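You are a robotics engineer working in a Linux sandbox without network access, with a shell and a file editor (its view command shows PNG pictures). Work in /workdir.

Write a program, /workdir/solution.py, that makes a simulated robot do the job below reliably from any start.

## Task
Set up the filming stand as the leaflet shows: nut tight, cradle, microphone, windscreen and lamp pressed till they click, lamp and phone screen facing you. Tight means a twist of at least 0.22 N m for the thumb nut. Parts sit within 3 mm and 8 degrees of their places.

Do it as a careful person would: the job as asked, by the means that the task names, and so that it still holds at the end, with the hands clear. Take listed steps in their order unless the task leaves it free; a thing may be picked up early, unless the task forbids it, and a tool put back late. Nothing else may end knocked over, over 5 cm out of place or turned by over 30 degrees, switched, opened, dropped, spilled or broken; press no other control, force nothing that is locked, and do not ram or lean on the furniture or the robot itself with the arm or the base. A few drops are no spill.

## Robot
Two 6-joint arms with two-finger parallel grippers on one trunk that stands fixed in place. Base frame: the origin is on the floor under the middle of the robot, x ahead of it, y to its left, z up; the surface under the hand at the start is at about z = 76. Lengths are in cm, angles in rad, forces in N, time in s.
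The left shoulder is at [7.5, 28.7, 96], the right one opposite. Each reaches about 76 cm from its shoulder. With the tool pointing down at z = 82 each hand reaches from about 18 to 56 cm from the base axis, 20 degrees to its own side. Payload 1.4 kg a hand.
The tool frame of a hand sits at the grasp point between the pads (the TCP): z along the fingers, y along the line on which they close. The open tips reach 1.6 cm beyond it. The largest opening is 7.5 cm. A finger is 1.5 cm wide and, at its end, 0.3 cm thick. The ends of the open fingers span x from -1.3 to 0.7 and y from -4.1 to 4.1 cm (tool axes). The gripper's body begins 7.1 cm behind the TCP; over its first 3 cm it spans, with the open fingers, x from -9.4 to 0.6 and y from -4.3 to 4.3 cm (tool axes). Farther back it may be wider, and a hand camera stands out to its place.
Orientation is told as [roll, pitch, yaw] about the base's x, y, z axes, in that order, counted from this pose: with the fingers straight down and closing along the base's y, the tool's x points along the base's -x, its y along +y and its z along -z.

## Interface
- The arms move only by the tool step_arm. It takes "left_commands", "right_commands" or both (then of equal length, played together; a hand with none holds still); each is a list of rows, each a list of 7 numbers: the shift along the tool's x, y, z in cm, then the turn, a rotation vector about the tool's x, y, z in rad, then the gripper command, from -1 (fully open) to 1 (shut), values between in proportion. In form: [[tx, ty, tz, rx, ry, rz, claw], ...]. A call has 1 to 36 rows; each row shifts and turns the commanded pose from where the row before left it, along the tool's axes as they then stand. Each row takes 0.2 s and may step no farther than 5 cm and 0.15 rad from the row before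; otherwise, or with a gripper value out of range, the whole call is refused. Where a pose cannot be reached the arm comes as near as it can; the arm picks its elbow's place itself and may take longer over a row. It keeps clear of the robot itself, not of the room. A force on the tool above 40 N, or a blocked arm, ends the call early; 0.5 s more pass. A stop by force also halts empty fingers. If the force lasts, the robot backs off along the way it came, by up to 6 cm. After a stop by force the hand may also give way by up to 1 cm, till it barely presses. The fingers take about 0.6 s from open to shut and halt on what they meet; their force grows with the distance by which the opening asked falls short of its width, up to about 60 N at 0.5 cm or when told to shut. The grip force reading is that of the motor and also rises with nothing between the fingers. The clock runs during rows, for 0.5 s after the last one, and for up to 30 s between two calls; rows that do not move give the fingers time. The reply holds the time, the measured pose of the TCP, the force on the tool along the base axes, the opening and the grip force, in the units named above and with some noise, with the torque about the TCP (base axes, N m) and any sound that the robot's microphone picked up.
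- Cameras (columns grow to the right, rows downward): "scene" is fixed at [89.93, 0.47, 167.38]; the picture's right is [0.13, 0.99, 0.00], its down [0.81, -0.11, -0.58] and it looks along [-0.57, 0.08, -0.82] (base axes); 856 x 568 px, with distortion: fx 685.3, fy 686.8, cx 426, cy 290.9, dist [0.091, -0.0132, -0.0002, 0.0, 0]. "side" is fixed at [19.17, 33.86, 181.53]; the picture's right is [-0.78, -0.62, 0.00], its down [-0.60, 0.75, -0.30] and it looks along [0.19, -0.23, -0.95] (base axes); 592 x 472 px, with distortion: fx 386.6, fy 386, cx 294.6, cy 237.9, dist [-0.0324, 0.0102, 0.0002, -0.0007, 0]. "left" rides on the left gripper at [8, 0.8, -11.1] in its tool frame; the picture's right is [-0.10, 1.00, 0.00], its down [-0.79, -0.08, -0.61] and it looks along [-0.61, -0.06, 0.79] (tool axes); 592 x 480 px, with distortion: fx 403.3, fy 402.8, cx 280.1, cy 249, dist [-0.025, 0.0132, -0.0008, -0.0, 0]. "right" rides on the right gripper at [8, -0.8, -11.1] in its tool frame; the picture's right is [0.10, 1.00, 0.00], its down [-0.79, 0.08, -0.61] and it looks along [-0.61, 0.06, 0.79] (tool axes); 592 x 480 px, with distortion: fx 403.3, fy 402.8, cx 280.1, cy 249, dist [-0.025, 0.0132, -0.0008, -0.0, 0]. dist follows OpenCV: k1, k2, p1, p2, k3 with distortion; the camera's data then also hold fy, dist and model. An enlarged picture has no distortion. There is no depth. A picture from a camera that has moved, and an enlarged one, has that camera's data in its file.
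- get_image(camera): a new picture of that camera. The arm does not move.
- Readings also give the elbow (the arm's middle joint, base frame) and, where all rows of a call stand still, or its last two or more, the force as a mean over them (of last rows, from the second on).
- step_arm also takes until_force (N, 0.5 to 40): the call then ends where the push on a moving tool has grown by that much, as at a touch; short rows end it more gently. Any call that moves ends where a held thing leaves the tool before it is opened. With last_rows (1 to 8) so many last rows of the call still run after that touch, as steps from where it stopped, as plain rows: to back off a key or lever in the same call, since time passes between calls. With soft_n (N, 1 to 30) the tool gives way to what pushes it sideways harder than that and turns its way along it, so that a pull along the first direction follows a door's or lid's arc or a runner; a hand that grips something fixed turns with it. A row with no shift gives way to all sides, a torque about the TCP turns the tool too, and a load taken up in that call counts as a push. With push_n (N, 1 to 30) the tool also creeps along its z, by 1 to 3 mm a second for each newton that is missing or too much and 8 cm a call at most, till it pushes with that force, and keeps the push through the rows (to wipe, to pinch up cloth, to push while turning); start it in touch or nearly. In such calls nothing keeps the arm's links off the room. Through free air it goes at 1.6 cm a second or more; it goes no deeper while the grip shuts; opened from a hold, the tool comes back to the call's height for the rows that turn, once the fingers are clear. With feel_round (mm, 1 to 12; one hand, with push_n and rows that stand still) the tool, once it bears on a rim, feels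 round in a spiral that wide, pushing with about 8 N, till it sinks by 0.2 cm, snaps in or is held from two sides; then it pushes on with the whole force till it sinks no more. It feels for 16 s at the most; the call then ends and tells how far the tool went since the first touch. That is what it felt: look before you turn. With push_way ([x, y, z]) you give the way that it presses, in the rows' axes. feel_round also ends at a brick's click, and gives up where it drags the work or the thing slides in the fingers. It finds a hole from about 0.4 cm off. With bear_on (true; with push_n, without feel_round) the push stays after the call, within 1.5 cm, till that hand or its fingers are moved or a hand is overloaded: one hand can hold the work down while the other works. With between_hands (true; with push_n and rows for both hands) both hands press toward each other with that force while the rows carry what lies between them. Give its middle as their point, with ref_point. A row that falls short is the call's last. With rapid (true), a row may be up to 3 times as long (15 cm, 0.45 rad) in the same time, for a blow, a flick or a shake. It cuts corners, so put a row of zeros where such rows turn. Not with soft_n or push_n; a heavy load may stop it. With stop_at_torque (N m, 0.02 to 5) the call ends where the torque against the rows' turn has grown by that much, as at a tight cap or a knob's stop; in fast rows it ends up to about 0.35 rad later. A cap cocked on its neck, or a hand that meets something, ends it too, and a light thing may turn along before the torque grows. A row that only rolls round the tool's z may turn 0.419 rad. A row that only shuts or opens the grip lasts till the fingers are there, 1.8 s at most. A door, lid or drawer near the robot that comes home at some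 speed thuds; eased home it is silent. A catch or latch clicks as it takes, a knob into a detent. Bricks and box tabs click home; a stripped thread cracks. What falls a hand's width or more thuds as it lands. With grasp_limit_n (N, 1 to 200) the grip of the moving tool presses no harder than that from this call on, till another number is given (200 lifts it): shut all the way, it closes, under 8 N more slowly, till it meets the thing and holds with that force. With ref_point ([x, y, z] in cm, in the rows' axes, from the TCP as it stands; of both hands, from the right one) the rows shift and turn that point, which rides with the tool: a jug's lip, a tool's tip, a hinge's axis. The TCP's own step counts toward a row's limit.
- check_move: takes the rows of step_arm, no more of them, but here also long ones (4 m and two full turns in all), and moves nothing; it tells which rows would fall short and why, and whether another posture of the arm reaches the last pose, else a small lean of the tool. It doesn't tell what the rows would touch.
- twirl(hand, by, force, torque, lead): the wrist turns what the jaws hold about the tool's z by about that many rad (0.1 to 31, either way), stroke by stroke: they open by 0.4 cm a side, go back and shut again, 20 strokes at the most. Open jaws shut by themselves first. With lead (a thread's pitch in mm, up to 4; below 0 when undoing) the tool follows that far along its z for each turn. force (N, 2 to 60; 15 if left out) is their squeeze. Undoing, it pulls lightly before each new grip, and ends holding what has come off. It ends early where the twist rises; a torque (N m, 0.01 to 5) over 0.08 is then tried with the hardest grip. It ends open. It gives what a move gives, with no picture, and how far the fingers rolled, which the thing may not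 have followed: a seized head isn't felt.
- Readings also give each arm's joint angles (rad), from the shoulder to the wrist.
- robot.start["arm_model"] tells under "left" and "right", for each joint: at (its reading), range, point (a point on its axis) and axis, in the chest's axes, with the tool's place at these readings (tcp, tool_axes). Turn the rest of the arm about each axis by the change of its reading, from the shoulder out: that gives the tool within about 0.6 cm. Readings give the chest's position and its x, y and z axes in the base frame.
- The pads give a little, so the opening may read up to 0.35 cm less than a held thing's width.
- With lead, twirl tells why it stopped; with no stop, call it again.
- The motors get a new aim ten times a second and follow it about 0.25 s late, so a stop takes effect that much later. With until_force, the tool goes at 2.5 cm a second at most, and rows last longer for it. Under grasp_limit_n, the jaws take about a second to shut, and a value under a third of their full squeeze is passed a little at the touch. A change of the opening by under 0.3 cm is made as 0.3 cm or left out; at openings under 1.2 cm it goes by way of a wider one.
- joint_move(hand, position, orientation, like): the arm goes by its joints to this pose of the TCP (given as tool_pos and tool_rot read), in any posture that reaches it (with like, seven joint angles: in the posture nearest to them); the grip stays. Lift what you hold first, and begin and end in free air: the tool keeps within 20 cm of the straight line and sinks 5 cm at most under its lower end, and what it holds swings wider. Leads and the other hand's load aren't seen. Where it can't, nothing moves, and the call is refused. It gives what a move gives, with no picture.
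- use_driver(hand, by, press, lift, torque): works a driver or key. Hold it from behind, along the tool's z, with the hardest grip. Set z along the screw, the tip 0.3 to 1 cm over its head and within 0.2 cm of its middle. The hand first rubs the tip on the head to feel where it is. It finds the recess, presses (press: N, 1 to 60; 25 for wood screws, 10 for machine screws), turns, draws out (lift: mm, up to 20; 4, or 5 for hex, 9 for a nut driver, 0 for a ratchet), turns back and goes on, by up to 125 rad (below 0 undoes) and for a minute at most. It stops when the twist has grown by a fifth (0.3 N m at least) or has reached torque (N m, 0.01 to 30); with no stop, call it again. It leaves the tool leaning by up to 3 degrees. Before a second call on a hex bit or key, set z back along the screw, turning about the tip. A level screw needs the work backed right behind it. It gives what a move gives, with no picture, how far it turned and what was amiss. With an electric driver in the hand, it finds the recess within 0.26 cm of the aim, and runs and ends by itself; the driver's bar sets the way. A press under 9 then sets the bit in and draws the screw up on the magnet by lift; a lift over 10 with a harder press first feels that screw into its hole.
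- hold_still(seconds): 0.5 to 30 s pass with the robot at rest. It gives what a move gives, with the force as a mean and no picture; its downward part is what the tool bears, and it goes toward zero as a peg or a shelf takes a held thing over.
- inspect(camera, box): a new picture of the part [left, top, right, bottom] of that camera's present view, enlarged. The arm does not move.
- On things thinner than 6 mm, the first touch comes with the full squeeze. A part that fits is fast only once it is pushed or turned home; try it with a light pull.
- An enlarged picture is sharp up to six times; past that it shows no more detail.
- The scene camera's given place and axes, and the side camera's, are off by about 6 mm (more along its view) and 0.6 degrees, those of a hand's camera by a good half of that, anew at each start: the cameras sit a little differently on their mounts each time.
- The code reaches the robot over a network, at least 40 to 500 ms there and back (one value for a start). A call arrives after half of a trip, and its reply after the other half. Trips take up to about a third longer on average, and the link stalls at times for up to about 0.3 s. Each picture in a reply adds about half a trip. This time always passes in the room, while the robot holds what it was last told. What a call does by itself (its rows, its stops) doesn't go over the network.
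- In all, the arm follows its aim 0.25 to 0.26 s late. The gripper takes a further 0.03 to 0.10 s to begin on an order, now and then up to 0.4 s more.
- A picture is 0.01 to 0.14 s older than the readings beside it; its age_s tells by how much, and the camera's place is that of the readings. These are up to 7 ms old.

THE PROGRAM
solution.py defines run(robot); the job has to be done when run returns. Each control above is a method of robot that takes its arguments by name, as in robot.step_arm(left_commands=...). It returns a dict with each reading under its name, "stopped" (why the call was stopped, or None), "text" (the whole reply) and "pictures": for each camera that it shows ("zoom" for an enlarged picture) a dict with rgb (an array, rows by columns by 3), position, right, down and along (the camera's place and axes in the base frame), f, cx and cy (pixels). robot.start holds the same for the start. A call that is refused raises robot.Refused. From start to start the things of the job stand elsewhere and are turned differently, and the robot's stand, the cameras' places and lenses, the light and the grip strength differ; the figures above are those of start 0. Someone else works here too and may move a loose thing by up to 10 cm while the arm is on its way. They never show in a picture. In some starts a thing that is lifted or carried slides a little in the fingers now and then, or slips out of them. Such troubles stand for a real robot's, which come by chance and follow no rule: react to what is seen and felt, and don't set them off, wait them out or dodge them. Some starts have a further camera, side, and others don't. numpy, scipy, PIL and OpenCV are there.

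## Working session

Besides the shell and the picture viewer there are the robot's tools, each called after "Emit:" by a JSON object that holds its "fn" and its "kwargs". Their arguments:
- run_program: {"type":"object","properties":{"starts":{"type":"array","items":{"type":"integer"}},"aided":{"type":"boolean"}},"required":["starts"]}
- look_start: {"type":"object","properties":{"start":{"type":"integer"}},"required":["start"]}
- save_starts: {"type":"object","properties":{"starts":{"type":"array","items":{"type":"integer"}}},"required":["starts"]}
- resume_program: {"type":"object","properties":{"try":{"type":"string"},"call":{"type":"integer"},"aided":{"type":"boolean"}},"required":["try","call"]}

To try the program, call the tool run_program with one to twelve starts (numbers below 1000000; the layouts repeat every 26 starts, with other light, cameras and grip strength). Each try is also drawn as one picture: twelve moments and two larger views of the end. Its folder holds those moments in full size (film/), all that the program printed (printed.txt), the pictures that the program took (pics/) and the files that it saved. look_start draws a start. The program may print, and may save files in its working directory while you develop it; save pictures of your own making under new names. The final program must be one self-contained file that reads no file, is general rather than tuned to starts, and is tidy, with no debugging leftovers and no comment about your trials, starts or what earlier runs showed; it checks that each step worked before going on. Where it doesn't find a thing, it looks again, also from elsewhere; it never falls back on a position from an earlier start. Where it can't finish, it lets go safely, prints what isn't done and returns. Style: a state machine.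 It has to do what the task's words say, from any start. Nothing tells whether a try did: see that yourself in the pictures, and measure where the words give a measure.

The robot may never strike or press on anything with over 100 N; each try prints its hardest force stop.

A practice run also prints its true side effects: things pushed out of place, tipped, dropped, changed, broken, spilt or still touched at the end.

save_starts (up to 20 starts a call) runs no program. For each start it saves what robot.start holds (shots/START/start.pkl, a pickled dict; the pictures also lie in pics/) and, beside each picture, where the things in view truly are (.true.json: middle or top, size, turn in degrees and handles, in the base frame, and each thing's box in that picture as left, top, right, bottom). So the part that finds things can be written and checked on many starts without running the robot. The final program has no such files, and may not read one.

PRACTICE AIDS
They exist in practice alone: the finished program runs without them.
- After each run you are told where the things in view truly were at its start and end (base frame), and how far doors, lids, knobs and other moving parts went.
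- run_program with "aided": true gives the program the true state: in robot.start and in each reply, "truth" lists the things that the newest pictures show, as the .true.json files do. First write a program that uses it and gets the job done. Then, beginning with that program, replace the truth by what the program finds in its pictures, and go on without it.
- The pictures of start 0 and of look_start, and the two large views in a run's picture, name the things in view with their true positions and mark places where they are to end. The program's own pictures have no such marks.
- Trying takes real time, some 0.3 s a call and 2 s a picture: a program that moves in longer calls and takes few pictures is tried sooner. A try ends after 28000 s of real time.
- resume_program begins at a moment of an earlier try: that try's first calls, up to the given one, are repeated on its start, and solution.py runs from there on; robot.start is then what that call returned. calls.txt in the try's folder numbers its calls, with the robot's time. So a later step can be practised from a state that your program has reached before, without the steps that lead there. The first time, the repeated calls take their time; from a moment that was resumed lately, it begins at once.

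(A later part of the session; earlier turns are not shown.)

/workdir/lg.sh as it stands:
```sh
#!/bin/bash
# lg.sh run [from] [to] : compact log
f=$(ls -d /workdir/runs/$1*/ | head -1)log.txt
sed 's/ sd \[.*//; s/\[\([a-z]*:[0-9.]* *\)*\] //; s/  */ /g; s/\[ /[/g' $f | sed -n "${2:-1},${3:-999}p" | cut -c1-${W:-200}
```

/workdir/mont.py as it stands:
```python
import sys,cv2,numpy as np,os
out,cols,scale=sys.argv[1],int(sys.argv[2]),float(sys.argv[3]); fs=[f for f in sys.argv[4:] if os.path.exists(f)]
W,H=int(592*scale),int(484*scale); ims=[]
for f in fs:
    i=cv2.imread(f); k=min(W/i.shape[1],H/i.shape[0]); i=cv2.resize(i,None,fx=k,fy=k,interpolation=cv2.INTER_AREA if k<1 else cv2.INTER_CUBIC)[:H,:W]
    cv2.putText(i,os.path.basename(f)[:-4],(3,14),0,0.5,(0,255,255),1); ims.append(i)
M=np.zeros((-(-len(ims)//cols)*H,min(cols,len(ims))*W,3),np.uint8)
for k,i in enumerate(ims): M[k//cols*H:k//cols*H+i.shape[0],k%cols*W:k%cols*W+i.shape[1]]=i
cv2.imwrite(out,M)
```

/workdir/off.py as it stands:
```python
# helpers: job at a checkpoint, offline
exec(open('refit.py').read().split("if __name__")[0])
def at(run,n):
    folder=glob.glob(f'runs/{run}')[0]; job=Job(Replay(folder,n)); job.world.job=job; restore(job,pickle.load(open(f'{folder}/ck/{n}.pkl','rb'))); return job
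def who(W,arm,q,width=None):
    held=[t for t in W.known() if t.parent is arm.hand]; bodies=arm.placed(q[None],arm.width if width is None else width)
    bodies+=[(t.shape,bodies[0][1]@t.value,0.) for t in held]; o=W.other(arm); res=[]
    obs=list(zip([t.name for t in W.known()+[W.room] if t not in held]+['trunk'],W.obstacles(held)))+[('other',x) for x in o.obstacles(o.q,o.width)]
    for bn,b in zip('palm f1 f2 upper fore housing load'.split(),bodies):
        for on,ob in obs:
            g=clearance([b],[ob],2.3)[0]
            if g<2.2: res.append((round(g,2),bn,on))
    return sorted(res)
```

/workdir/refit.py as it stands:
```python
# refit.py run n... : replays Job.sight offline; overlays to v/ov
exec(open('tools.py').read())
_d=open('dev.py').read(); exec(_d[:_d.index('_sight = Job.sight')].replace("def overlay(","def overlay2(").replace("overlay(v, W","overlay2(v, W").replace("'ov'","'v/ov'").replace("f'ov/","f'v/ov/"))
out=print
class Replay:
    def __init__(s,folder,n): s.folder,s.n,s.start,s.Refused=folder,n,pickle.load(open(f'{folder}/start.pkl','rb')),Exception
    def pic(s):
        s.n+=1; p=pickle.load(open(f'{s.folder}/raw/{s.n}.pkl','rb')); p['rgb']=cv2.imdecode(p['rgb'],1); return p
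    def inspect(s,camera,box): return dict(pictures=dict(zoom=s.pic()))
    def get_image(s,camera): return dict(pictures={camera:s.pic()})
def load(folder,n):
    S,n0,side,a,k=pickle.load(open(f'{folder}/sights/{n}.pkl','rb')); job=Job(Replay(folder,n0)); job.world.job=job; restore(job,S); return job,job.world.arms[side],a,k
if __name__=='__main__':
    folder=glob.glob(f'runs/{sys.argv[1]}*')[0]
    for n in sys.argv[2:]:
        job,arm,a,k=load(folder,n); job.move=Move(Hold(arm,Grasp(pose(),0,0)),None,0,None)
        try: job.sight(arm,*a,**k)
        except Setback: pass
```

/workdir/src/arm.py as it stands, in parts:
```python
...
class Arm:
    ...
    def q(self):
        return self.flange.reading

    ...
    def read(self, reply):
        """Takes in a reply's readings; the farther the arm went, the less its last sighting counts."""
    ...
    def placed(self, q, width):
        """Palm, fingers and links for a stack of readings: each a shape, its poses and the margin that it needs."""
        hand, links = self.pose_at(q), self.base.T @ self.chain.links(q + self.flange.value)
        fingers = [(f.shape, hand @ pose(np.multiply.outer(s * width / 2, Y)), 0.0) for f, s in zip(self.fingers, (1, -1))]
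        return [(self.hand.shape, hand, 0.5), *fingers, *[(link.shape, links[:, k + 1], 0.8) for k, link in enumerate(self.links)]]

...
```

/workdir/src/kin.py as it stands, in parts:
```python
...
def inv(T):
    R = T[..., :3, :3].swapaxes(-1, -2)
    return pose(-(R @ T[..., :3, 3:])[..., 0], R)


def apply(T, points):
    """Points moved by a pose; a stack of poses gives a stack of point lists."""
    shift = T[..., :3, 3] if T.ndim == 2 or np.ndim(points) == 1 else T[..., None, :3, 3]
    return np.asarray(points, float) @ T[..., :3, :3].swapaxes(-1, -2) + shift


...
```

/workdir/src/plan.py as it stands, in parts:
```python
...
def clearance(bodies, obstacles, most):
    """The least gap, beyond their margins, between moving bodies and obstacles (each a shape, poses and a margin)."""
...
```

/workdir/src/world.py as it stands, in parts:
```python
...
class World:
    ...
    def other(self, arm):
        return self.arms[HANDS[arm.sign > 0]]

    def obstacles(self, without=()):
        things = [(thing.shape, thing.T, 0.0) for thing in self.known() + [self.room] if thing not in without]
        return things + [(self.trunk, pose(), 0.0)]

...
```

View /workdir/v/m.png

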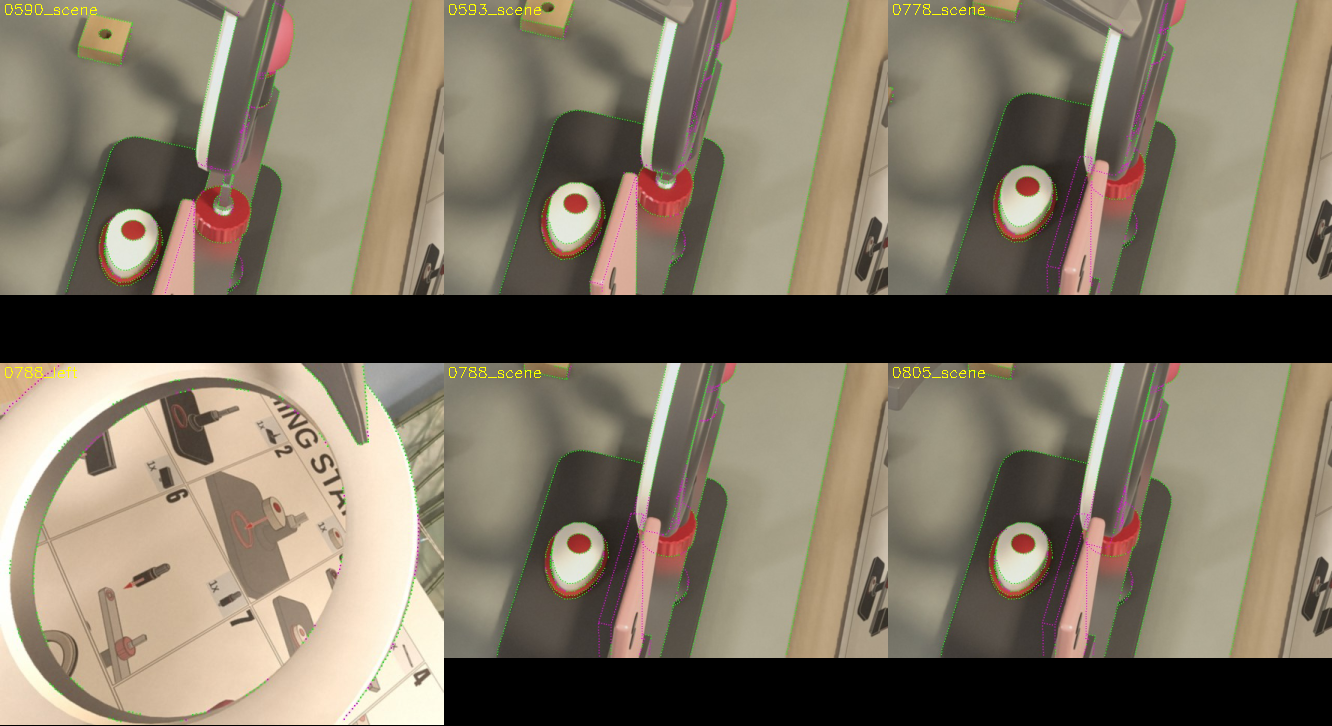

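```bash
cd /workdir && W=150 ./lg.sh 031_start19 1 42; W=150 ./lg.sh 031_start19 160 192;  W=150 ./lg.sh 031_start14 4 38
```

```text
== 0 remote survey clock 0 real 0 cpu 0 mem 92
 closer microphone [(0.54, [47.0, 16.0, 78.0]), (0.24, [47.0, 17.0, 78.0]), (0.22, [49.0, 27.0, 78.0]), (0.17, [46.0, 17.0, 78.0])] -> 0.72
 find win 0.73 [34.8 27.2 78.9] up[-0. -0. 1.] nut 0.80 [30.1 -30.3 77.7] up[-0. -0. 1.] rem 0.59 [45.5 -37.8 77.5] up[-0. -0. 1.] cra 0.68 [49.1 -23.
== 10 remote plan clock 16 real 58 cpu 17 mem 388
 route R3.3[0. -0.1 2.3] [45.5 -37.9 79.2] h70 l30 > [48.8 -4.8 80.6] h91 l30 cost 3.7
== 10 remote pick clock 16 real 59 cpu 17 mem 388
 14 see remote 0.89 v97 togrip [10.1 -4.4 -58.3]mm [-6.8 0.4 12.3]
== 15 remote plan clock 40 real 81 cpu 19 mem 388
 route R3.3[0. -0.1 2.3] [45.6 -37.9 79.2] h84 l30 > [48.8 -4.8 80.6] h91 l30 cost 4.0
== 15 remote pick clock 40 real 82 cpu 20 mem 388
 19 see remote 0.89 v206 togrip [9.1 -0.2 -63.4]mm [-0.6 0. 0.4]
 20 settle True in 1 err [-0.1 -0.8 -0.4] 0.2deg margin 0.47
 21 see remote 0.83 v206 togrip [-1.3 -0.6 -17.3]mm [0. -0.1 -0.2]
 22 settle True in 1 err [-0.7 0.1 -0.9] 0.4deg margin 0.53
 23 see remote 0.91 v206 togrip [-0.6 -0.8 0.9]mm [0.1 -0.1 -0. ]
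 23 settle True in 0 err [-0.8 -0. -1.1] 0.1deg margin 0.53
 24 grip right 0.0 20 -> 3.25 17.4
 27 see remote 0.76 v206 inhand 
== 27 remote plan clock 54 real 110 cpu 23 mem 388
 route R3.3[0. 0.1 2.1] [45.7 -37.7 81.5] h85 l30 > [48.8 -4.7 80.4] h92 l30 cost 4.6
== 27 remote seat clock 54 real 110 cpu 23 mem 388
 30 see remote 0.69 v206 inhand [-0.3 -0.1 1. ]mm [-0.5 0.9 -0.6] toseat [-4. -6.8 37.6]mm [-1.9 2.3 -0.6]
 33 settle False in 3 err [-2.7 -0.5 -0.9] 1.2deg margin 0.13
 36 see remote 0.81 v206 inhand [-0. 0. 0.]mm [-0. 0.1 0. ] toseat [-3.1 -1.2 4.8]mm [-1.1 0.8 -0.1]
 38 settle False in 2 err [1.2 0.6 0.2] 0.9deg margin 0.13
 39 push rows 4 F [-0.9 -1. 2.4] M [-0.02 0. -0.04] w 3.25 off [2.2 1. 3.7]
 40 push rows 20 F [2.5 1.5 1.4] M [-0.02 -0.03 0. ] w 3.25 off [1.2 -0.8 3. ]
 41 push rows 20 F [-0.5 -0.7 2.6] M [0.02 -0.07 0.07] w 3.25 off [0.5 -0.8 2.5]
 42 push rows 2 F [1.5 -1.4 0. ] M [0.02 -0.01 0. ] w 3.25 off [0.1 2.4 3.9]
 45 see remote 0.81 v206 inhand [-0.1 -0. -0. ]mm [0. 0.2 -0. ] toseat [-0. 1.2 3.4]mm [0.4 0.2 0.1]
 48 settle True in 3 err [-0.4 0.5 0.1] 0.3deg margin 0.13
 51 see remote 0.80 v206 inhand [0.1 -0. 0. ]mm [-0.1 -0.3 0.2] toseat [-0.3 0.5 6.1]mm [-0.3 -0.4 0.4]
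 51 settle True in 0 err [-0.3 0.5 0.2] 0.6deg margin 0.13
 52 push rows 4 F [-3.3 0. 3.7] M [-0.02 -0.01 0. ] w 3.25 off [3.1 1. 3.7]
 53 push rows 20 F [1.3 -0.4 1.2] M [-0.04 -0.03 0.02] w 3.25 off [0.2 -1.3 3. ]
 54 push rows 20 F [2.1 0.8 2.2] M [0.05 -0.03 0.05] w 3.25 off [0.9 -1. 2.5]
 55 push rows 2 F [2.1 -0.9 0.2] M [-0.02 0.01 -0.04] w 3.25 off [-0.4 2.1 4.2]
 58 see remote 0.79 v206 inhand [-0.1 0.1 0. ]mm [0.5 0.6 -0.1] toseat [-0.7 1.1 3.6]mm [0.6 0.3 -0.1]
 60 settle True in 2 err [-0.1 -0.4 -0.9] 0.3deg margin 0.12
 63 see remote 0.81 v206 inhand [0.1 -0.1 0. ]mm [-0.3 -0.5 0.1] toseat [-0.4 -0.1 5.4]mm [-0.1 -0.5 0.1]
 63 settle True in 0 err [-0.4 -0.1 -0.7] 0.5deg margin 0.12
 64 push rows 3 F [-3.3 -0.4 1.2] M [-0.05 0.01 -0.01] w 3.25 off [2.8 1. 3.5]
== 253 remote plan clock 359 real 957 cpu 53 mem 388
 route R3.3[0. -0.3 1.7] [49. -4.9 82.8] h90 l31 > [35.9 -34.4 78.5] h-89 l31 cost 7.8
== 253 remote set_down clock 359 real 957 cpu 54 mem 388
 256 see remote 0.74 v206 inhand [-0.3 0.3 -0.2]mm [1.2 0.6 -0.8]
 258 settle False in 2 err [2. 1.1 0.4] 0.3deg margin 0.77
 259 push rows 4 F [0.1 1.2 2.9] M [0.04 -0.03 0.01] w 3.22 off [-1.1 480. 0.6]
 262 see remote 0.87 v206 togrip [15.8 -0.4 -65.8]mm [-0.7 -1.1 -0.1]
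== 262 remote plan clock 378 real 989 cpu 55 mem 388
 route R3.3[0. -0.1 2.3] [35.9 -34.6 79.1] h-89 l24 > [48.8 -4.7 80.5] h91 l24 cost 2.1
== 262 remote pick clock 378 real 989 cpu 56 mem 388
 267 see remote 0.85 v206 togrip [-5.6 1.2 -62.6]mm [-0.1 0.6 0.5]
 268 settle True in 1 err [-1.6 -0.8 0.3] 0.6deg margin 0.54
 269 see remote 0.78 v206 togrip [0.7 -1.5 -18.8]mm [-0.1 -0.2 -0.5]
 270 settle True in 1 err [0. -0.7 -1.1] 0.4deg margin 0.56
 271 see remote 0.64 v206 togrip [0.4 0. 0.9]mm [0.3 0.3 -0.1]
 271 settle True in 0 err [0. 0. -1.] 0.4deg margin 0.56
 272 grip right 0.0 20 -> 3.22 17.0
 275 see remote 0.69 v206 inhand 
== 275 remote plan clock 399 real 1018 cpu 58 mem 388
 route R3.3[0. -0.1 2.1] [35.7 -34.7 81.7] h-91 l24 > [48.8 -4.8 80.3] h90 l24 cost 2.7
== 275 remote seat clock 399 real 1018 cpu 58 mem 388
 279 see remote 0.66 v206 inhand [0.1 -0.5 0.2]mm [-0.5 -0.3 -0.2] toseat [4. -0.5 42.2]mm [-0.9 -0.8 -0.3]
 282 settle False in 3 err [1.2 0.4 1.3] 1.0deg margin 0.56
 285 see remote 0.83 v206 inhand [-0. 0.1 -0.1]mm [0.1 0.1 0.1] toseat [0.2 1.6 7.7]mm [1. -0.2 0.3]
 286 settle True in 1 err [0.4 -0.1 0.3] 0.4deg margin 0.56
 287 push rows 4 F [-0.4 0.7 1.9] M [-0.05 0.03 0.01] w 3.22 off [-0.2 1.5 2.6]
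 288 push rows 20 F [-0.3 0.8 0.7] M [0.02 -0.1 0. ] w 3.22 off [0.9 -0.4 1.2]
 289 push rows 20 F [2.1 1.8 3.4] M [0.05 -0.03 -0.02] w 3.22 off [0.7 -0. 0.8]
 290 push rows 2 F [1.6 1. 1.2] M [-0.01 0. 0.05] w 3.22 off [-0.6 2.6 1.5]
 293 see remote 0.74 v206 inhand [0. -0.1 0.1]mm [-0.1 -0. 0.2] toseat [0.2 0.1 1. ]mm [0.3 0. -0.2]
== 293 remote release clock 430 real 1087 cpu 61 mem 388
 297 see remote 0.83 v206 toseat [0.3 -0. 0.8]mm [-0. -0.4 -0.2]
== 297 bar plan clock 434 real 1092 cpu 62 mem 388
 route R3.3[0. 0.2 2.3] [50.5 -34.4 79.2] h109 l15 > [54.5 0.6 80.6] h90 l15 cost 6.0
== 6 remote pick clock 16 real 54 cpu 12 mem 311
 10 see remote 0.80 v125 togrip [0.8 6.1 -55.5]mm [-0.5 0. -2.7]
 12 settle False in 2 err [0.2 0.1 -2.4] 0.4deg margin 0.25
 13 see remote 0.79 v176 togrip [-0.5 0.6 -14.9]mm [0.2 -0.1 0.2]
 15 settle True in 2 err [-0.3 -0.2 -0.4] 0.5deg margin 0.32
 16 see remote 0.72 v176 togrip [-0.4 -0. -0.2]mm [-0.3 0.1 0.4]
 16 settle True in 0 err [0.1 -0.4 0.1] 0.5deg margin 0.32
 17 grip right 0.0 20 -> 3.24 16.5
 20 see remote 0.57 v176 inhand 
== 20 remote plan clock 49 real 97 cpu 16 mem 311
 route R3.3[-0. 0.3 2.2] [50.1 -34.2 81.3] h110 l16 > [54.4 0.7 80.6] h86 l15 cost 5.7
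== 20 remote seat clock 49 real 97 cpu 16 mem 311
 24 see remote 0.79 v176 inhand [-0. 0.2 1.3]mm [-0.3 -0.5 -0.2] toseat [-3. 0.5 36.8]mm [-1.2 0.6 -0. ]
 27 settle True in 3 err [-0.6 0. 0.1] 0.4deg margin 0.08
 30 see remote 0.84 v176 inhand [-0.1 0. 0.1]mm [-0. 0. -0.2] toseat [-1.2 -1.2 6.9]mm [0.2 -0. 0. ]
 32 settle True in 2 err [-0.2 0.4 -0.2] 0.5deg margin 0.08
 33 push rows 4 F [0. -0.7 3.8] M [0.06 -0.02 0.01] w 3.24 off [-0.9 3.2 2.4]
 34 push rows 20 F [1.1 1.5 2. ] M [0.02 0.02 0.01] w 3.24 off [0.2 -0.7 2.6]
 35 push rows 20 F [2.7 1.6 2.9] M [-0.08 0. 0. ] w 3.24 off [-0.3 -1.3 2.1]
 36 push rows 2 F [-3.6 -2.5 0.9] M [0. -0.04 0.01] w 3.24 off [-1.2 1.8 2.7]
 39 see remote 0.81 v176 inhand [0.1 -0.1 -0. ]mm [-0.1 -0.2 -0. ] toseat [0. -0.7 2.4]mm [0.1 0. -0. ]
 42 settle False in 3 err [0.6 0.7 1.8] 0.9deg margin 0.08
 45 see remote 0.82 v176 inhand [-0. -0. 0.1]mm [-0.2 0.1 -0.1] toseat [0.4 0.6 5.9]mm [0.3 -0.3 0.2]
 47 settle False in 2 err [0.6 0. 2.7] 0.3deg margin 0.07
 48 push rows 4 F [2.8 -0.3 3.4] M [-0.08 0.01 -0.03] w 3.24 off [2.2 3.5 4. ]
 49 push rows 20 F [-0.9 0.8 1.3] M [-0.03 0.02 0.04] w 3.24 off [0.3 -1.7 2.2]
 50 push rows 20 F [3.5 1.2 4.1] M [-0.01 0.03 0.01] w 3.24 off [0.1 -1.9 1.8]
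 51 push rows 2 F [-4. -1.4 0.7] M [0.06 -0.03 -0.02] w 3.24 off [-0.7 0.6 2.3]
 54 see remote 0.74 v176 inhand [0. -0.1 -0.1]mm [0.1 -0. 0. ] toseat [-0.2 -0.2 2.4]mm [0.4 -0.2 -0.1]
 57 settle False in 3 err [-1.4 0.8 -2.3] 1.0deg margin 0.07
 60 see remote 0.69 v176 inhand [-0.1 0. 0.2]mm [-0.2 0.2 -0.1] toseat [-0.9 0.3 2.7]mm [0.6 -0. -0.3]
 62 settle False in 2 err [-0.3 0.1 -1.5] 0.6deg margin 0.08
 63 push rows 3 F [-3.4 -1.8 0.7] M [-0.01 0.05 0.03] w 3.24 off [1.1 0.3 2.7]
 64 push rows 20 F [-2.6 0.4 1.7] M [0.04 -0.02 -0.01] w 3.24 off [1.2 -2.8 2.6]
```

```bash
cd /workdir && for s in 14 16; do n=$(grep -n "phone plan" runs/031_start$s/log.txt | head -1 | cut -d: -f1); m=$(grep -n "lamp plan" runs/031_start$s/log.txt | head -1 | cut -d: -f1); W=260 ./lg.sh 031_start$s $n $m | grep -v "settle True" | sed 's/ real.*//'; done
```

```text
== 863 microphone plan clock 1604
 route L2.1[-1.3 0.4 1.7] [52. 16.4 78.9] h88 l26 > [58.8 11. 85.1] h-4 l69 cost 7.7
== 863 microphone pick clock 1604
 868 see microphone 0.69 v77 togrip [3.6 4.5 -51.7]mm [-0.5 1. -0.5]
 870 see microphone 0.69 v108 togrip [0.6 0.3 -23.1]mm [-0.1 -0.1 0.1]
 872 see microphone 0.64 v143 togrip [-0.1 1.4 1.1]mm [0.5 -0.1 -0.2]
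 874 grip left 0.0 45 -> 1.96 43.4
 877 see microphone 0.65 v198 inhand 
== 877 microphone plan clock 1633
 route L2.1[-1.6 0.6 1.5] [52.4 16.3 81.6] h88 l26 > [58.4 11.1 85. ] h-5 l69 cost 5.5
== 877 microphone seat clock 1633
 881 see microphone 0.71 v198 inhand [-0.3 -0.2 -0.1]mm [-0.3 0.4 0.3] toseat [0.6 -11. 29.3]mm [0.2 1.6 -0.6]
 884 settle False in 3 err [-1.4 -0.2 -2.3] 0.9deg margin 0.90
 887 see microphone 0.65 v198 inhand [-0.1 -0. -0.1]mm [-0.1 -0.2 0.1] toseat [-0.4 0.9 8.1]mm [0. 0.9 -0.1]
 889 settle False in 2 err [-0.7 -0.2 -1.3] 0.9deg margin 0.90
 890 push rows 3 F [-1.2 -1. 1.8] M [0.02 0.05 -0.03] w 1.96 off [-0.5 0.4 -0.2]
 893 see microphone 0.62 v198 inhand [0.7 -0.4 0.1]mm [-0.6 -1.5 0.3] toseat [0.3 0.5 0.8]mm [-0.4 -0.2 -0.3]
== 893 microphone press clock 1661
 894 push rows 3 F [-1.8 -0.2 7.4] M [-0.01 -0.06 -0.01] w 1.96 off [-0.3 1. -1.7]
 895 push rows 3 F [-1.9 -0.2 7.5] M [0.02 -0.12 0.01] w 1.96 off [0.5 1.8 -2.1]
 896 push rows 3 F [1.6 -0.7 9.5] M [0. -0.22 -0.04] w 1.96 off [-2.8 1.8 -4.7]
 897 push rows 3 F [-0.7 1.2 13.1] M [-0.04 -0.21 -0.01] w 1.96 off [-1.8 2. -6. ]
 >> 898 heard: snap
 898 push rows 3 F [5.2 -2.4 13.4] M [0.07 -0.18 0.05] w 1.96 off [-4.9 4.3 -10.6]
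 899 push rows 6 F [-1.8 1.6 -0.4] M [-0.05 0.02 -0.04] w 1.96 off [0.8 0.8 0.8]
== 899 microphone release clock 1674
 903 see microphone 0.71 v198 toseat [0.3 -0.4 0. ]mm [-0.5 -0.5 0.2]
== 903 windscreen plan clock 1677
 route L3.4[-0.5 0.5 2.3] [46.2 25.6 78.9] h-45 l33 > [59.6 11.2 89.7] h-16 l34 cost 2.1
== 903 windscreen pick clock 1677
 907 see windscreen 0.89 togrip [-19. 8.2 -87.1]mm [-1.5 -1. 0.4]
 909 settle False in 2 err [2.5 0.5 2.7] 0.4deg margin 0.95
 910 see windscreen 0.86 togrip [-2.3 4.3 -40.2]mm [-0.3 -0.2 -0.1]
 912 settle False in 2 err [2.9 -0.7 2.7] 0.8deg margin 0.96
 913 see windscreen 0.80 togrip [-3.6 2.7 -1.3]mm [0.1 -0.7 0.2]
 915 grip left 0.0 12 -> 2.34 7.5
 918 see windscreen 0.73 inhand 
== 918 windscreen plan clock 1703
 route L3.4[-0.5 0.5 2.1] [46.2 25.4 81.5] h-47 l34 > [59.5 11.2 89.6] h-16 l35 cost 1.8
== 918 windscreen seat clock 1703
 921 see windscreen 0.81 inhand [-0.9 0.7 0.8]mm [-0.2 -0.4 -0.1] toseat [-3.8 -1.3 52.5]mm [-0.8 -0.3 -0.5]
 926 see windscreen 0.83 inhand [0.2 -0.2 0. ]mm [-0.5 0.1 -0.1] toseat [-1.2 -1.1 23.9]mm [-0.3 -0. -0.3]
 928 settle False in 2 err [1.1 0.4 1.3] 0.6deg margin 0.40
 929 push rows 6 F [-1.1 0.3 -0.2] M [0.01 0.03 0.01] w 3.28 off [-0.3 0.8 14.6]
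 930 push rows 4 F [3.5 -1.3 0.2] M [0.04 0.04 0.02] w 3.28 off [0.3 -0.1 13.4]
 931 push rows 20 F [-1. -0.1 0.3] M [-0.02 -0.05 0.01] w 3.28 off [-1.4 1.1 5. ]
 932 push rows 2 F [3.5 -1.5 0.5] M [0.04 0.01 0.05] w 3.28 off [-0.3 0.7 5.1]
 934 see windscreen 0.86 inhand [0.3 -0.2 -0.2]mm [-0.3 0.1 -0. ] toseat [-0.8 -0.3 5.4]mm [0.2 0.4 -0.3]
== 934 windscreen press clock 1732
 >> 935 heard: snap
 935 push rows 3 F [-0.5 0.8 5.9] M [0.04 -0.09 0.02] w 3.28 off [-1. 0.6 -2.4]
 936 push rows 6 F [2.9 -1.5 1.4] M [0.12 0.04 -0.01] w 3.28 off [-0.1 0.6 -0.1]
== 936 windscreen release clock 1738
 940 see windscreen 0.90 toseat [-0.1 -0. 0.5]mm [0.1 0. 0. ]
== 940 phone plan clock 1742
 route R0.8[-0. 1.9 10. ] [58. -31.5 86.2] h-0 l69 > [44.8 -10.4 105.4] h45 l43 ^ L0.8[0. -1.8 2.7] [44.3 -3.1 101.7] h-45 l76 > [33.4 5.3 98.9] h-74 l67 ^ R7.2[-0.7 0. 10. ] [36.5 -1.1 101.5] h46 l70 > [59.4 -13.1 93.8] h-1 l69 cost 18.2
== 940 phone pick clock 1742
 945 see phone 0.56 togrip [-13.9 -0.5 -85.5]mm [-0.2 1.6 0.4]
 948 see phone 0.69 togrip [-0.8 3.4 -46.9]mm [4.7 -0.5 1.7]
 950 see phone 0.60 togrip [-0.8 2.4 1. ]mm [-0.1 0.1 0.1]
 952 grip right 0.0 40 -> 0.83 38.9
 953 push rows 3 F [-1.1 1.4 0.1] M [-0.04 0.07 -0.42] w 0.83 off [3.1 -182.4 -74.5]
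 956 see phone 0.56 inhand 
== 956 phone plan clock 1779
 route R0.8[-0.1 1.9 10.1] [57.7 -31.7 90.9] h5 l69 > [44.7 -10.5 105.4] h58 l47 ^ L0.8[0. -1.8 2.7] [44.3 -3.1 101.7] h-45 l76 > [33.4 5.3 98.9] h-74 l67 ^ R7.2[-0.7 0. 10. ] [36.5 -1.1 101.5] h46 l70 > [59.4 -13.1 93.8] h-1 l69 cost 17.9
== 956 phone hand_over clock 1779
 961 see phone 0.61 inhand [-0.1 0.7 -0.1]mm [0.7 0.1 0.1]
 963 settle False in 2 err [-2. -0.1 -2.4] 0.3deg margin 0.71
 964 see phone 0.65 inhand [0.2 -0.5 0.1]mm [-0.2 -0.1 0.3]
 966 settle False in 2 err [-1.2 10.1 -16.2] 3.6deg margin 0.88
 967 see phone 0.46 inhand [0. -0.1 0. ]mm [0. -0. -0.1]
 970 settle False in 3 err [-0.4 10.5 -14.8] 3.9deg margin 0.90
 971 grip left 0.0 40 -> 0.0 30.7
 !! SETBACK the fingers missed it
== 971 phone recover clock 1814
 972 grip right 0.0 40 -> 0.79 37.0
== 974 phone plan clock 1820
 route R0.8[-0.1 2. 10. ] [46.7 -12.6 104.9] h48 l45 > [34. 3.6 104. ] h66 l43 ^ L0.8[0. -1.7 2.6] [33.1 11.2 100.8] h-35 l51 > [33.4 5.4 99. ] h-83 l48 ^ R7.2[-0.7 0. 10. ] [36.5 -1.1 101.5] h46 l70 > [59.3 -13.1 93.8] h-1 l69 cost 19.9
== 974 phone hand_over clock 1820
 980 see phone 0.67 inhand [1. -0.2 0.2]mm [-0.4 0.1 1.8]
 983 see phone 0.63 inhand [-0.2 -1.4 0.1]mm [-0.9 0. -0.3]
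 986 see phone 0.69 inhand [-0.7 -0.7 0.2]mm [-0.3 0.4 -0.2]
 988 grip left 0.0 40 -> 0.79 33.2
 989 push rows 3 F [1.1 -0.8 -1. ] M [-0.07 0.01 0.09] w 0.79 off [-294.8 259.7 173.9]
 990 push rows 3 F [-1.1 0.4 -1. ] M [0.09 -0.03 -0.11] w 0.79 off [-294.5 259.6 174.2]
 994 see phone 0.62 inhand [-1.2 50.8 108.2]mm [68.6 -0.7 0.2]
== 994 phone plan clock 1860
 route L0.8[-0. -1.8 2.6] [33.1 11.4 100.6] h-35 l53 > [33.4 5.4 98.9] h-84 l47 ^ R7.2[-0.7 0. 10. ] [36.5 -1.1 101.5] h46 l70 > [59.3 -13.1 93.9] h-1 l69 cost 10.4
== 994 phone hand_over clock 1860
 1000 see phone 0.76 inhand [-0.2 -0.3 1.3]mm [1.1 -0.2 -0. ]
 1002 see phone 0.81 inhand [-0.2 -0.1 -0. ]mm [-0. 0.2 -0. ]
 1004 see phone 0.86 inhand [-0.2 0. -0. ]mm [0. 0.2 0.1]
 1005 grip right 0.0 40 -> 7.13 33.8
 1006 push rows 3 F [-0.8 0. 0.8] M [0.02 -0.07 -0.03] w 0.79 off [-279.2 202.5 159.8]
 1007 push rows 3 F [-1.7 -2.3 -0.5] M [-0.03 0.05 0.09] w 7.13 off [-278.6 203. 160.1]
 1011 see phone 0.75 inhand [0.1 -106.8 -18.9]mm [-46. -46.2 -81.6]
== 1011 phone plan clock 1900
 route R7.2[-0.8 -0. 9.9] [36.6 -1.5 101.2] h46 l72 > [59.2 -13.1 93.8] h-1 l69 cost 2.6
== 1011 phone seat clock 1900
 1015 see phone 0.69 inhand [-1. 0.3 -0.7]mm [0.1 0.1 1.3] toseat [-3.5 6. 56.7]mm [0.5 0.1 1.8]
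 1018 settle False in 3 err [-0.7 -0.6 -0.1] 0.2deg margin 0.84
 1021 see phone 0.71 inhand [-0.2 0.2 -0.2]mm [0.1 0. -0.4] toseat [-2.2 1. 28. ]mm [0.2 0.6 -0.3]
 1023 settle False in 2 err [0.6 -0.4 -0.8] 0.4deg margin 0.84
 1024 push rows 7 F [-0.2 0.1 0.5] M [-0.03 0.13 0.02] w 7.13 off [3.1 1. 25.7]
 1025 push rows 20 F [0.7 -0.7 -0.1] M [0.08 -0.19 -0.04] w 7.13 off [-3.9 0.5 13.1]
 1026 push rows 7 F [-1.6 0.7 2.2] M [-0.03 0.25 0.06] w 7.13 off [0.6 -1.5 2.7]
 1027 push rows 20 F [-2.1 -1.7 -0.2] M [-0.01 -0.03 0.03] w 7.13 off [0.3 1. 1.7]
 1028 push rows 20 F [-1.1 -0.3 1.7] M [0.05 -0.05 0.03] w 7.13 off [1.1 0.7 0.8]
 1029 push rows 2 F [0.6 0.2 0.8] M [-0.01 0.08 -0.01] w 7.13 off [2.7 -0.7 2.5]
 1030 see phone 0.75 inhand [-0.4 0.3 -0.2]mm [0.2 0.2 -0.6] toseat [1.8 0.1 1.8]mm [0.3 -0.3 -0.8]
== 1030 phone release clock 1944
 1031 push rows 3 F [0.9 -0.3 0.6] M [-0.05 0.08 0. ] w 7.13 off [1.9 -0.2 1.4]
 1034 see phone 0.86 toseat [-0.2 0. 0.1]mm [-0.7 2.1 0.6]
== 1034 lamp plan clock 1950
== 318 microphone plan clock 639
 route L2.1[-0.9 -0. 1.9] [48.9 27.3 78.5] h-55 l24 > [36.1 8. 78.6] h30 l24 _ L2.1[-0.9 0. 3. ] [35.1 7.5 78.5] h30 l40 > [54.3 20.5 86.6] h-1 l49 cost 9.1
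== 318 microphone pick clock 639
 323 see microphone 0.72 v84 togrip [-11.1 -1.1 -78.2]mm [0.1 -0.3 0.6]
 325 settle False in 2 err [-2.7 0.4 -1.9] 1.0deg margin 0.86
 326 see microphone 0.61 v111 togrip [3.1 -0.3 -32.6]mm [0.6 0.7 -0.3]
 328 settle False in 2 err [4.9 -0.9 1.9] 0.7deg margin 0.86
 329 see microphone 0.67 v152 togrip [-3.9 4. -0.1]mm [-0.7 -0.4 0.2]
 333 grip left 0.0 45 -> 2.0 41.1
 335 see microphone 0.67 v152 inhand toseat [69.1 13.9 -43.8]mm [-6.4 89.7 3.9]
== 335 microphone plan clock 673
 route L2.1[-1.1 -0. 1.7] [49.6 27.3 80.2] h-54 l24 > [36.3 8.1 78.7] h29 l24 _ L2.1[-0.9 0. 3. ] [35.1 7.5 78.5] h30 l40 > [54.3 20.5 86.6] h-2 l49 cost 8.1
== 335 microphone set_down clock 673
 337 see microphone 0.66 v152 inhand [0.1 0.1 -0.1]mm [0.5 0.1 -0.7]
 339 settle False in 2 err [-1.7 1.2 -1.5] 0.6deg margin 0.87
 340 push rows 3 F [0. 0.6 2.1] M [-0.03 0.08 -0.01] w 1.99 off [208.8 18.1 -60.6]
 343 see microphone 0.71 v152 togrip [-8.5 -0.6 -79. ]mm [0.2 0.1 -0.2]
== 343 microphone plan clock 690
 route L2.1[-0.9 0. 3. ] [35. 7.7 78.5] h30 l40 > [54.3 20.5 86.6] h-2 l49 cost 3.6
== 343 microphone pick clock 690
 348 see microphone 0.75 v152 togrip [14.4 1.4 -61.3]mm [-0. 0.3 0.2]
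 351 see microphone 0.73 v152 togrip [-0.3 0.2 -33.5]mm [-0.2 0.2 0.3]
 353 see microphone 0.73 v152 togrip [-0.4 0.3 0. ]mm [0.1 0.2 -0.1]
 354 grip left 0.0 45 -> 1.97 40.5
 357 see microphone 0.74 v152 inhand 
== 357 microphone plan clock 712
 route L2.1[-0.7 -0. 3. ] [35. 7.7 81.1] h31 l39 > [54.5 20.5 86.6] h-1 l50 cost 2.7
== 357 microphone seat clock 712
 361 see microphone 0.73 v152 inhand [0.7 -0. -0.1]mm [-0. -0.2 -0.5] toseat [-4.3 -1.8 36.3]mm [0.2 1. -0.5]
 364 settle False in 3 err [0.7 0.3 -0.2] 0.4deg margin 1.02
 367 see microphone 0.72 v152 inhand [0.1 0. -0. ]mm [0. 0.1 0.1] toseat [0.7 -0.5 11.6]mm [-0.2 -0. -0.1]
 369 settle False in 2 err [1.1 -0.4 0. ] 0.3deg margin 1.02
 370 push rows 4 F [0.5 -0.6 -0.2] M [0. 0.04 0.03] w 1.97 off [-0.2 -0.3 2.3]
 373 see microphone 0.71 v152 inhand [0.1 -0. -0. ]mm [-0.1 0. 0.3] toseat [-0.1 0.5 2.5]mm [-0.2 0. 0.5]
== 373 microphone press clock 733
 374 push rows 3 F [-1. 0. 6.6] M [-0.01 -0.01 0. ] w 1.97 off [-1. 0. -0.6]
 375 push rows 3 F [-0.4 -1. 10.7] M [-0.03 0.06 -0.03] w 1.97 off [-1.2 0.3 -1.7]
 376 push rows 3 F [-0.4 -0.6 9.7] M [0. -0.12 0.03] w 1.97 off [-3.2 1.7 -2.8]
 377 push rows 3 F [0.2 0. 11.5] M [0. -0.15 -0.01] w 1.97 off [-4. 1.1 -3.5]
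 >> 378 heard: snap
 378 push rows 3 F [0.9 -1.2 13.2] M [0.09 -0.28 0.02] w 1.97 off [-4.2 1. -5.3]
 379 push rows 6 F [-2. 0.8 1.3] M [0.03 0.02 -0.04] w 1.97 off [0.5 0.2 0.7]
== 379 microphone release clock 743
 383 see microphone 0.66 v152 toseat [0. 0. 0.]mm [0.1 -0.1 0.4]
== 383 windscreen plan clock 746
 route L3.4[-0.1 -0.5 2.3] [37.8 35.9 79. ] h76 l24 > [54.7 20.7 89.9] h-16 l24 cost 1.4
== 383 windscreen pick clock 746
 387 see windscreen 0.86 togrip [-7.2 -1.8 -82.3]mm [0.5 -0.3 0.6]
 390 see windscreen 0.84 togrip [0. 0.1 -36.9]mm [-0.3 -0.1 -0.1]
 392 see windscreen 0.85 togrip [1.3 -0.4 -0.7]mm [-0.1 -0.2 0.1]
 394 grip left 0.0 12 -> 2.32 7.2
 397 see windscreen 0.86 inhand 
== 397 windscreen plan clock 767
 route L3.4[-0.1 -0.5 2.2] [37.8 36. 81.6] h77 l24 > [54.7 20.7 89.8] h-17 l23 cost 1.1
== 397 windscreen seat clock 767
 400 see windscreen 0.79 inhand [-0.2 -0.7 0.3]mm [-0.8 0.2 -0.2] toseat [-1.2 1.2 50.4]mm [-0.7 0.3 -0.1]
 406 see windscreen 0.78 inhand [0.1 0.2 0.3]mm [0.6 -0.5 -0.2] toseat [0.2 0.1 27. ]mm [0.6 -0.3 0.1]
 408 settle False in 2 err [-0. -0.2 -1.8] 0.4deg margin 0.52
 409 push rows 6 F [0.7 0. 1.1] M [0.04 0.06 0.02] w 3.19 off [-1. 0.2 9.7]
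 412 see windscreen 0.83 inhand [0.1 0.1 -0.1]mm [-0.2 -0.4 0.1] toseat [0.1 0.3 9.8]mm [-0.1 -0.3 -0.3]
== 412 windscreen press clock 785
 >> 413 heard: snap
 413 push rows 3 F [1.4 -0.8 10.9] M [0. 0. 0.03] w 3.21 off [-0.5 -0.3 -1.3]
 414 push rows 6 F [1.6 -1. 2.6] M [0.12 -0.02 -0.03] w 3.21 off [-0.2 0.1 0.7]
== 414 windscreen release clock 790
 418 see windscreen 0.89 toseat [-0. -0. 0.4]mm [0.2 -0.1 0.1]
== 418 phone plan clock 793
 route R7.2[-0.6 0. 7.6] [54.6 -22.6 84.1] h91 l50 > [53.9 -3.5 91.6] h-3 l50 cost 4.0
== 418 phone pick clock 793
 424 see phone 0.62 togrip [-6. 1. -55.8]mm [0.3 0.5 0.9]
 427 see phone 0.87 togrip [3.2 -1.9 -28.7]mm [-1.4 -0.5 -1.2]
 429 see phone 0.75 togrip [0.9 0.6 0.2]mm [-1. 0.7 0.2]
 430 grip right 0.0 40 -> 7.11 35.1
 431 push rows 3 F [3.6 -1.8 -1.1] M [-0.02 0. 0.06] w 7.11 off [8.7 -181.1 -74.2]
 434 see phone 0.65 inhand 
== 434 phone plan clock 825
 route R7.2[-0.7 0. 7.6] [54.5 -22.5 88.9] h89 l49 > [53.9 -3.5 91.6] h-3 l49 cost 2.4
== 434 phone seat clock 825
 437 see phone 0.58 inhand [-6.2 1.8 3.6]mm [0.9 1.9 -0.1] toseat [-3.1 2.9 57.2]mm [1. 2.6 -0.8]
 440 settle False in 3 err [0.7 -0. 0.3] 0.6deg margin 0.68
 443 see phone 0.68 inhand [4.2 -1.3 -1.8]mm [-0.8 -1.6 -0.9] toseat [1.2 -0.9 26. ]mm [-1.6 -1.5 -0.3]
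 445 settle False in 2 err [0.2 -0.6 1.2] 2.1deg margin 0.68
 446 push rows 6 F [-0.7 0.1 1.3] M [-0.19 0.12 -0.03] w 7.11 off [4.3 -3. 24.7]
 447 push rows 20 F [-1.6 -1.4 -1.6] M [0.02 -0.07 0. ] w 7.11 off [1. -3.1 14. ]
 448 push rows 7 F [0.6 0.2 2.3] M [-0.01 0.17 0. ] w 7.11 off [3. 0.4 1.3]
 449 push rows 20 F [-1.2 -0.2 0.4] M [0.03 0.02 0.04] w 7.11 off [3.3 -3.1 0.7]
 450 push rows 2 F [-2.5 -2.7 -1.9] M [0.01 -0.03 -0.02] w 7.11 off [2.3 0.1 2.7]
 451 see phone 0.67 inhand [1.1 0.3 0. ]mm [0.3 -0.9 0. ] toseat [2.7 0.5 3.2]mm [0.5 -0.9 -0.2]
== 451 phone release clock 858
 452 push rows 3 F [-2.4 -1.6 0. ] M [-0.02 0.02 0.02] w 7.11 off [1.8 1.3 1.5]
 455 see phone 0.82 toseat [0.5 1. 0.7]mm [0.2 0.9 0.4]
== 455 lamp plan clock 863
```

```bash
cd /workdir && n=$(grep -n " check " runs/031_start16/log.txt | head -1 | cut -d: -f1); W=140 ./lg.sh 031_start16 $n | grep -v "settle True" | sed 's/ real.*//' | head -48; cat > v/e1.py <<'E'
exec(open('off.py').read())
job,arm,a,k=load('runs/031_start14',967); W=job.world
o=W.other(arm); names='palm f1 f2 upper fore housing'.split()
res=[(round(float(clearance([(b[0],b[1],0)],[(c[0],c[1],0)],5)[0]),2),bn,cn) for bn,b in zip(names,arm.placed(arm.q[None],arm.width)) for cn,c in zip(names,o.obstacles(o.q,o.width))]
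print(sorted(res)[:4]); print(who(W,arm,arm.q)[:4]); print(apply(inv(W.things['phone'].T),arm.hand.position), arm.width)
E
python3 v/e1.py; python3 mont.py v/m.png 3 0.7 runs/031_start14/ov/0961_scene.jpg runs/031_start14/ov/0964_left.jpg runs/031_start14/ov/0967_left.jpg
```

```text
== 495 - check clock 932
 500 see remote 0.89 v207 toseat [-0.4 -0.3 0.9]mm [0.2 -0.6 0.7]
 500 see bar 0.86 toseat [0.3 -0.2 -0.3]mm [0.1 0.2 -1.4]
 500 see nut 0.75 toseat [0.2 0.1 -0.2]mm [0.2 -0.1 1. ]
 500 see cradle 0.65 v166 toseat [-0.1 -0.3 0.5]mm [0.1 -0.4 -0. ]
 500 see microphone 0.77 v152 toseat [0. 0.1 0.1]mm [-0.2 -0.2 1. ]
 500 see windscreen 0.82 toseat [0.1 -0.1 0.4]mm [-0. 0. 0.3]
 500 see phone 0.62 toseat [-0.8 0.5 -10.6]mm [-0.2 0.6 0.3]
 500 see lamp 0.68 toseat [0.2 0.1 0.1]mm [0.2 0.1 -0.8]
== 500 phone plan clock 939
 route R0.8[-0. -2. 7.1] [54.5 -5.4 90. ] h89 l50 > [54.5 -5.5 91.1] h89 l50 cost 1.8
== 500 phone pick clock 939
 505 see phone 0.57 toseat [-0.8 0.8 -10.9]mm [0. -0.3 0. ]
 508 see phone 0.66 toseat [0.6 0.7 -10.9]mm [0.1 -0.7 -1.3]
 510 settle False in 2 err [2.1 -1.7 5.1] 0.7deg margin 0.46
 511 see phone 0.71 toseat [1. -0.1 -11. ]mm [-0.1 -0.6 -1.2]
 514 settle False in 3 err [3. -4.9 3.3] 0.7deg margin 0.45
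 515 grip right 0.0 40 -> 0.78 44.1
 516 push rows 3 F [0.7 -1.7 4.6] M [-0.06 0.09 0.03] w 0.78 off [1.1 0.1 -10.5]
 518 push rows 20 F [0.1 -0.2 -1.4] M [-0.01 0. 0. ] w 0.78 off [4.8 4.8 38.8]
 520 push rows 20 F [3.3 1.3 -0.7] M [-0.01 0. 0.03] w 0.78 off [10.1 11.7 57. ]
 522 push rows 20 F [5. 1.4 -1.1] M [-0.02 0.02 0.01] w 0.78 off [0.5 -4. 16.3]
 !! SETBACK it is stuck
== 522 phone recover clock 992
 523 grip right 0.0 40 -> 0.78 43.8
 525 push rows 20 F [3.4 1.3 0.4] M [-0.03 0. 0. ] w 0.78 off [4.4 -0.7 58.2]
== 526 phone plan clock 1003
 route R0.8[0.1 -2.4 7.4] [54.6 -6. 96.5] h88 l49 > [54.7 -5.9 91.4] h89 l51 cost 2.6
== 526 phone seat clock 1003
 529 see phone 0.65 inhand toseat [-0.1 -1.8 65.4]mm [-0.4 0.2 0.5]
 532 settle False in 3 err [4.1 -2. -4.3] 0.8deg margin 0.36
 535 see phone 0.64 inhand [-0.2 -0.4 -0.1]mm [-0.3 0.1 0. ] toseat [3.9 -2. 25.8]mm [0.1 0. -0. ]
 537 settle False in 2 err [-2.2 -1.1 -0.1] 0.9deg margin 0.36
 538 push rows 6 F [3.7 0.8 -1.4] M [-0.05 0.03 -0.02] w 0.78 off [-1. 3.6 16.1]
 539 push rows 7 F [3.3 1.5 -0.9] M [-0.04 0.03 0.02] w 0.78 off [1.5 -0.8 5.2]
 540 push rows 20 F [4.4 2.5 -1.4] M [0.07 -0.01 -0.01] w 0.78 off [0.4 -1.1 0.5]
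 541 push rows 2 F [2.9 -0.2 -1.3] M [-0.03 0.03 -0.05] w 0.78 off [-1.1 2.5 1. ]
 542 see phone 0.62 inhand [0.1 0. 0. ]mm [-0.1 -0.1 -0.1] toseat [-0.3 0.7 -0.5]mm [-0.1 -0.3 -0. ]
== 542 phone release clock 1025
 543 push rows 3 F [1.8 0.3 -1.6] M [-0.02 0.01 -0.01] w 0.78 off [-0.4 0.8 -0.6]
 546 see phone 0.62 toseat [-0.4 -0. -0. ]mm [-0.2 -0.2 0.6]
== 546 - check clock 1031
 551 see remote 0.89 v207 toseat [-0.4 -0.4 1. ]mm [0.3 -0.5 0.8]
 551 see bar 0.87 toseat [0.3 -0.2 -0.2]mm [0.1 0.2 -1.2]
 551 see nut 0.77 toseat [0.1 0. -0.2]mm [0.2 -0.1 1.1]
 551 see cradle 0.65 v166 toseat [-0.2 -0.4 0.5]mm [-0.2 -0.1 -1.1]
 551 see microphone 0.77 v152 toseat [-0. -0.1 0.1]mm [-0.4 -0. 1.1]
 551 see windscreen 0.82 toseat [0.1 -0. 0.3]mm [-0.1 0.3 0.3]
[(5.0, 'f1', 'f1'), (5.0, 'f1', 'f2'), (5.0, 'f1', 'fore'), (5.0, 'f1', 'housing')]
[(np.float64(0.09), 'f1', 'phone'), (np.float64(1.52), 'f2', 'phone'), (np.float64(1.69), 'palm', 'phone')]
[-0.78 -3.12  1.48] 2.27
```

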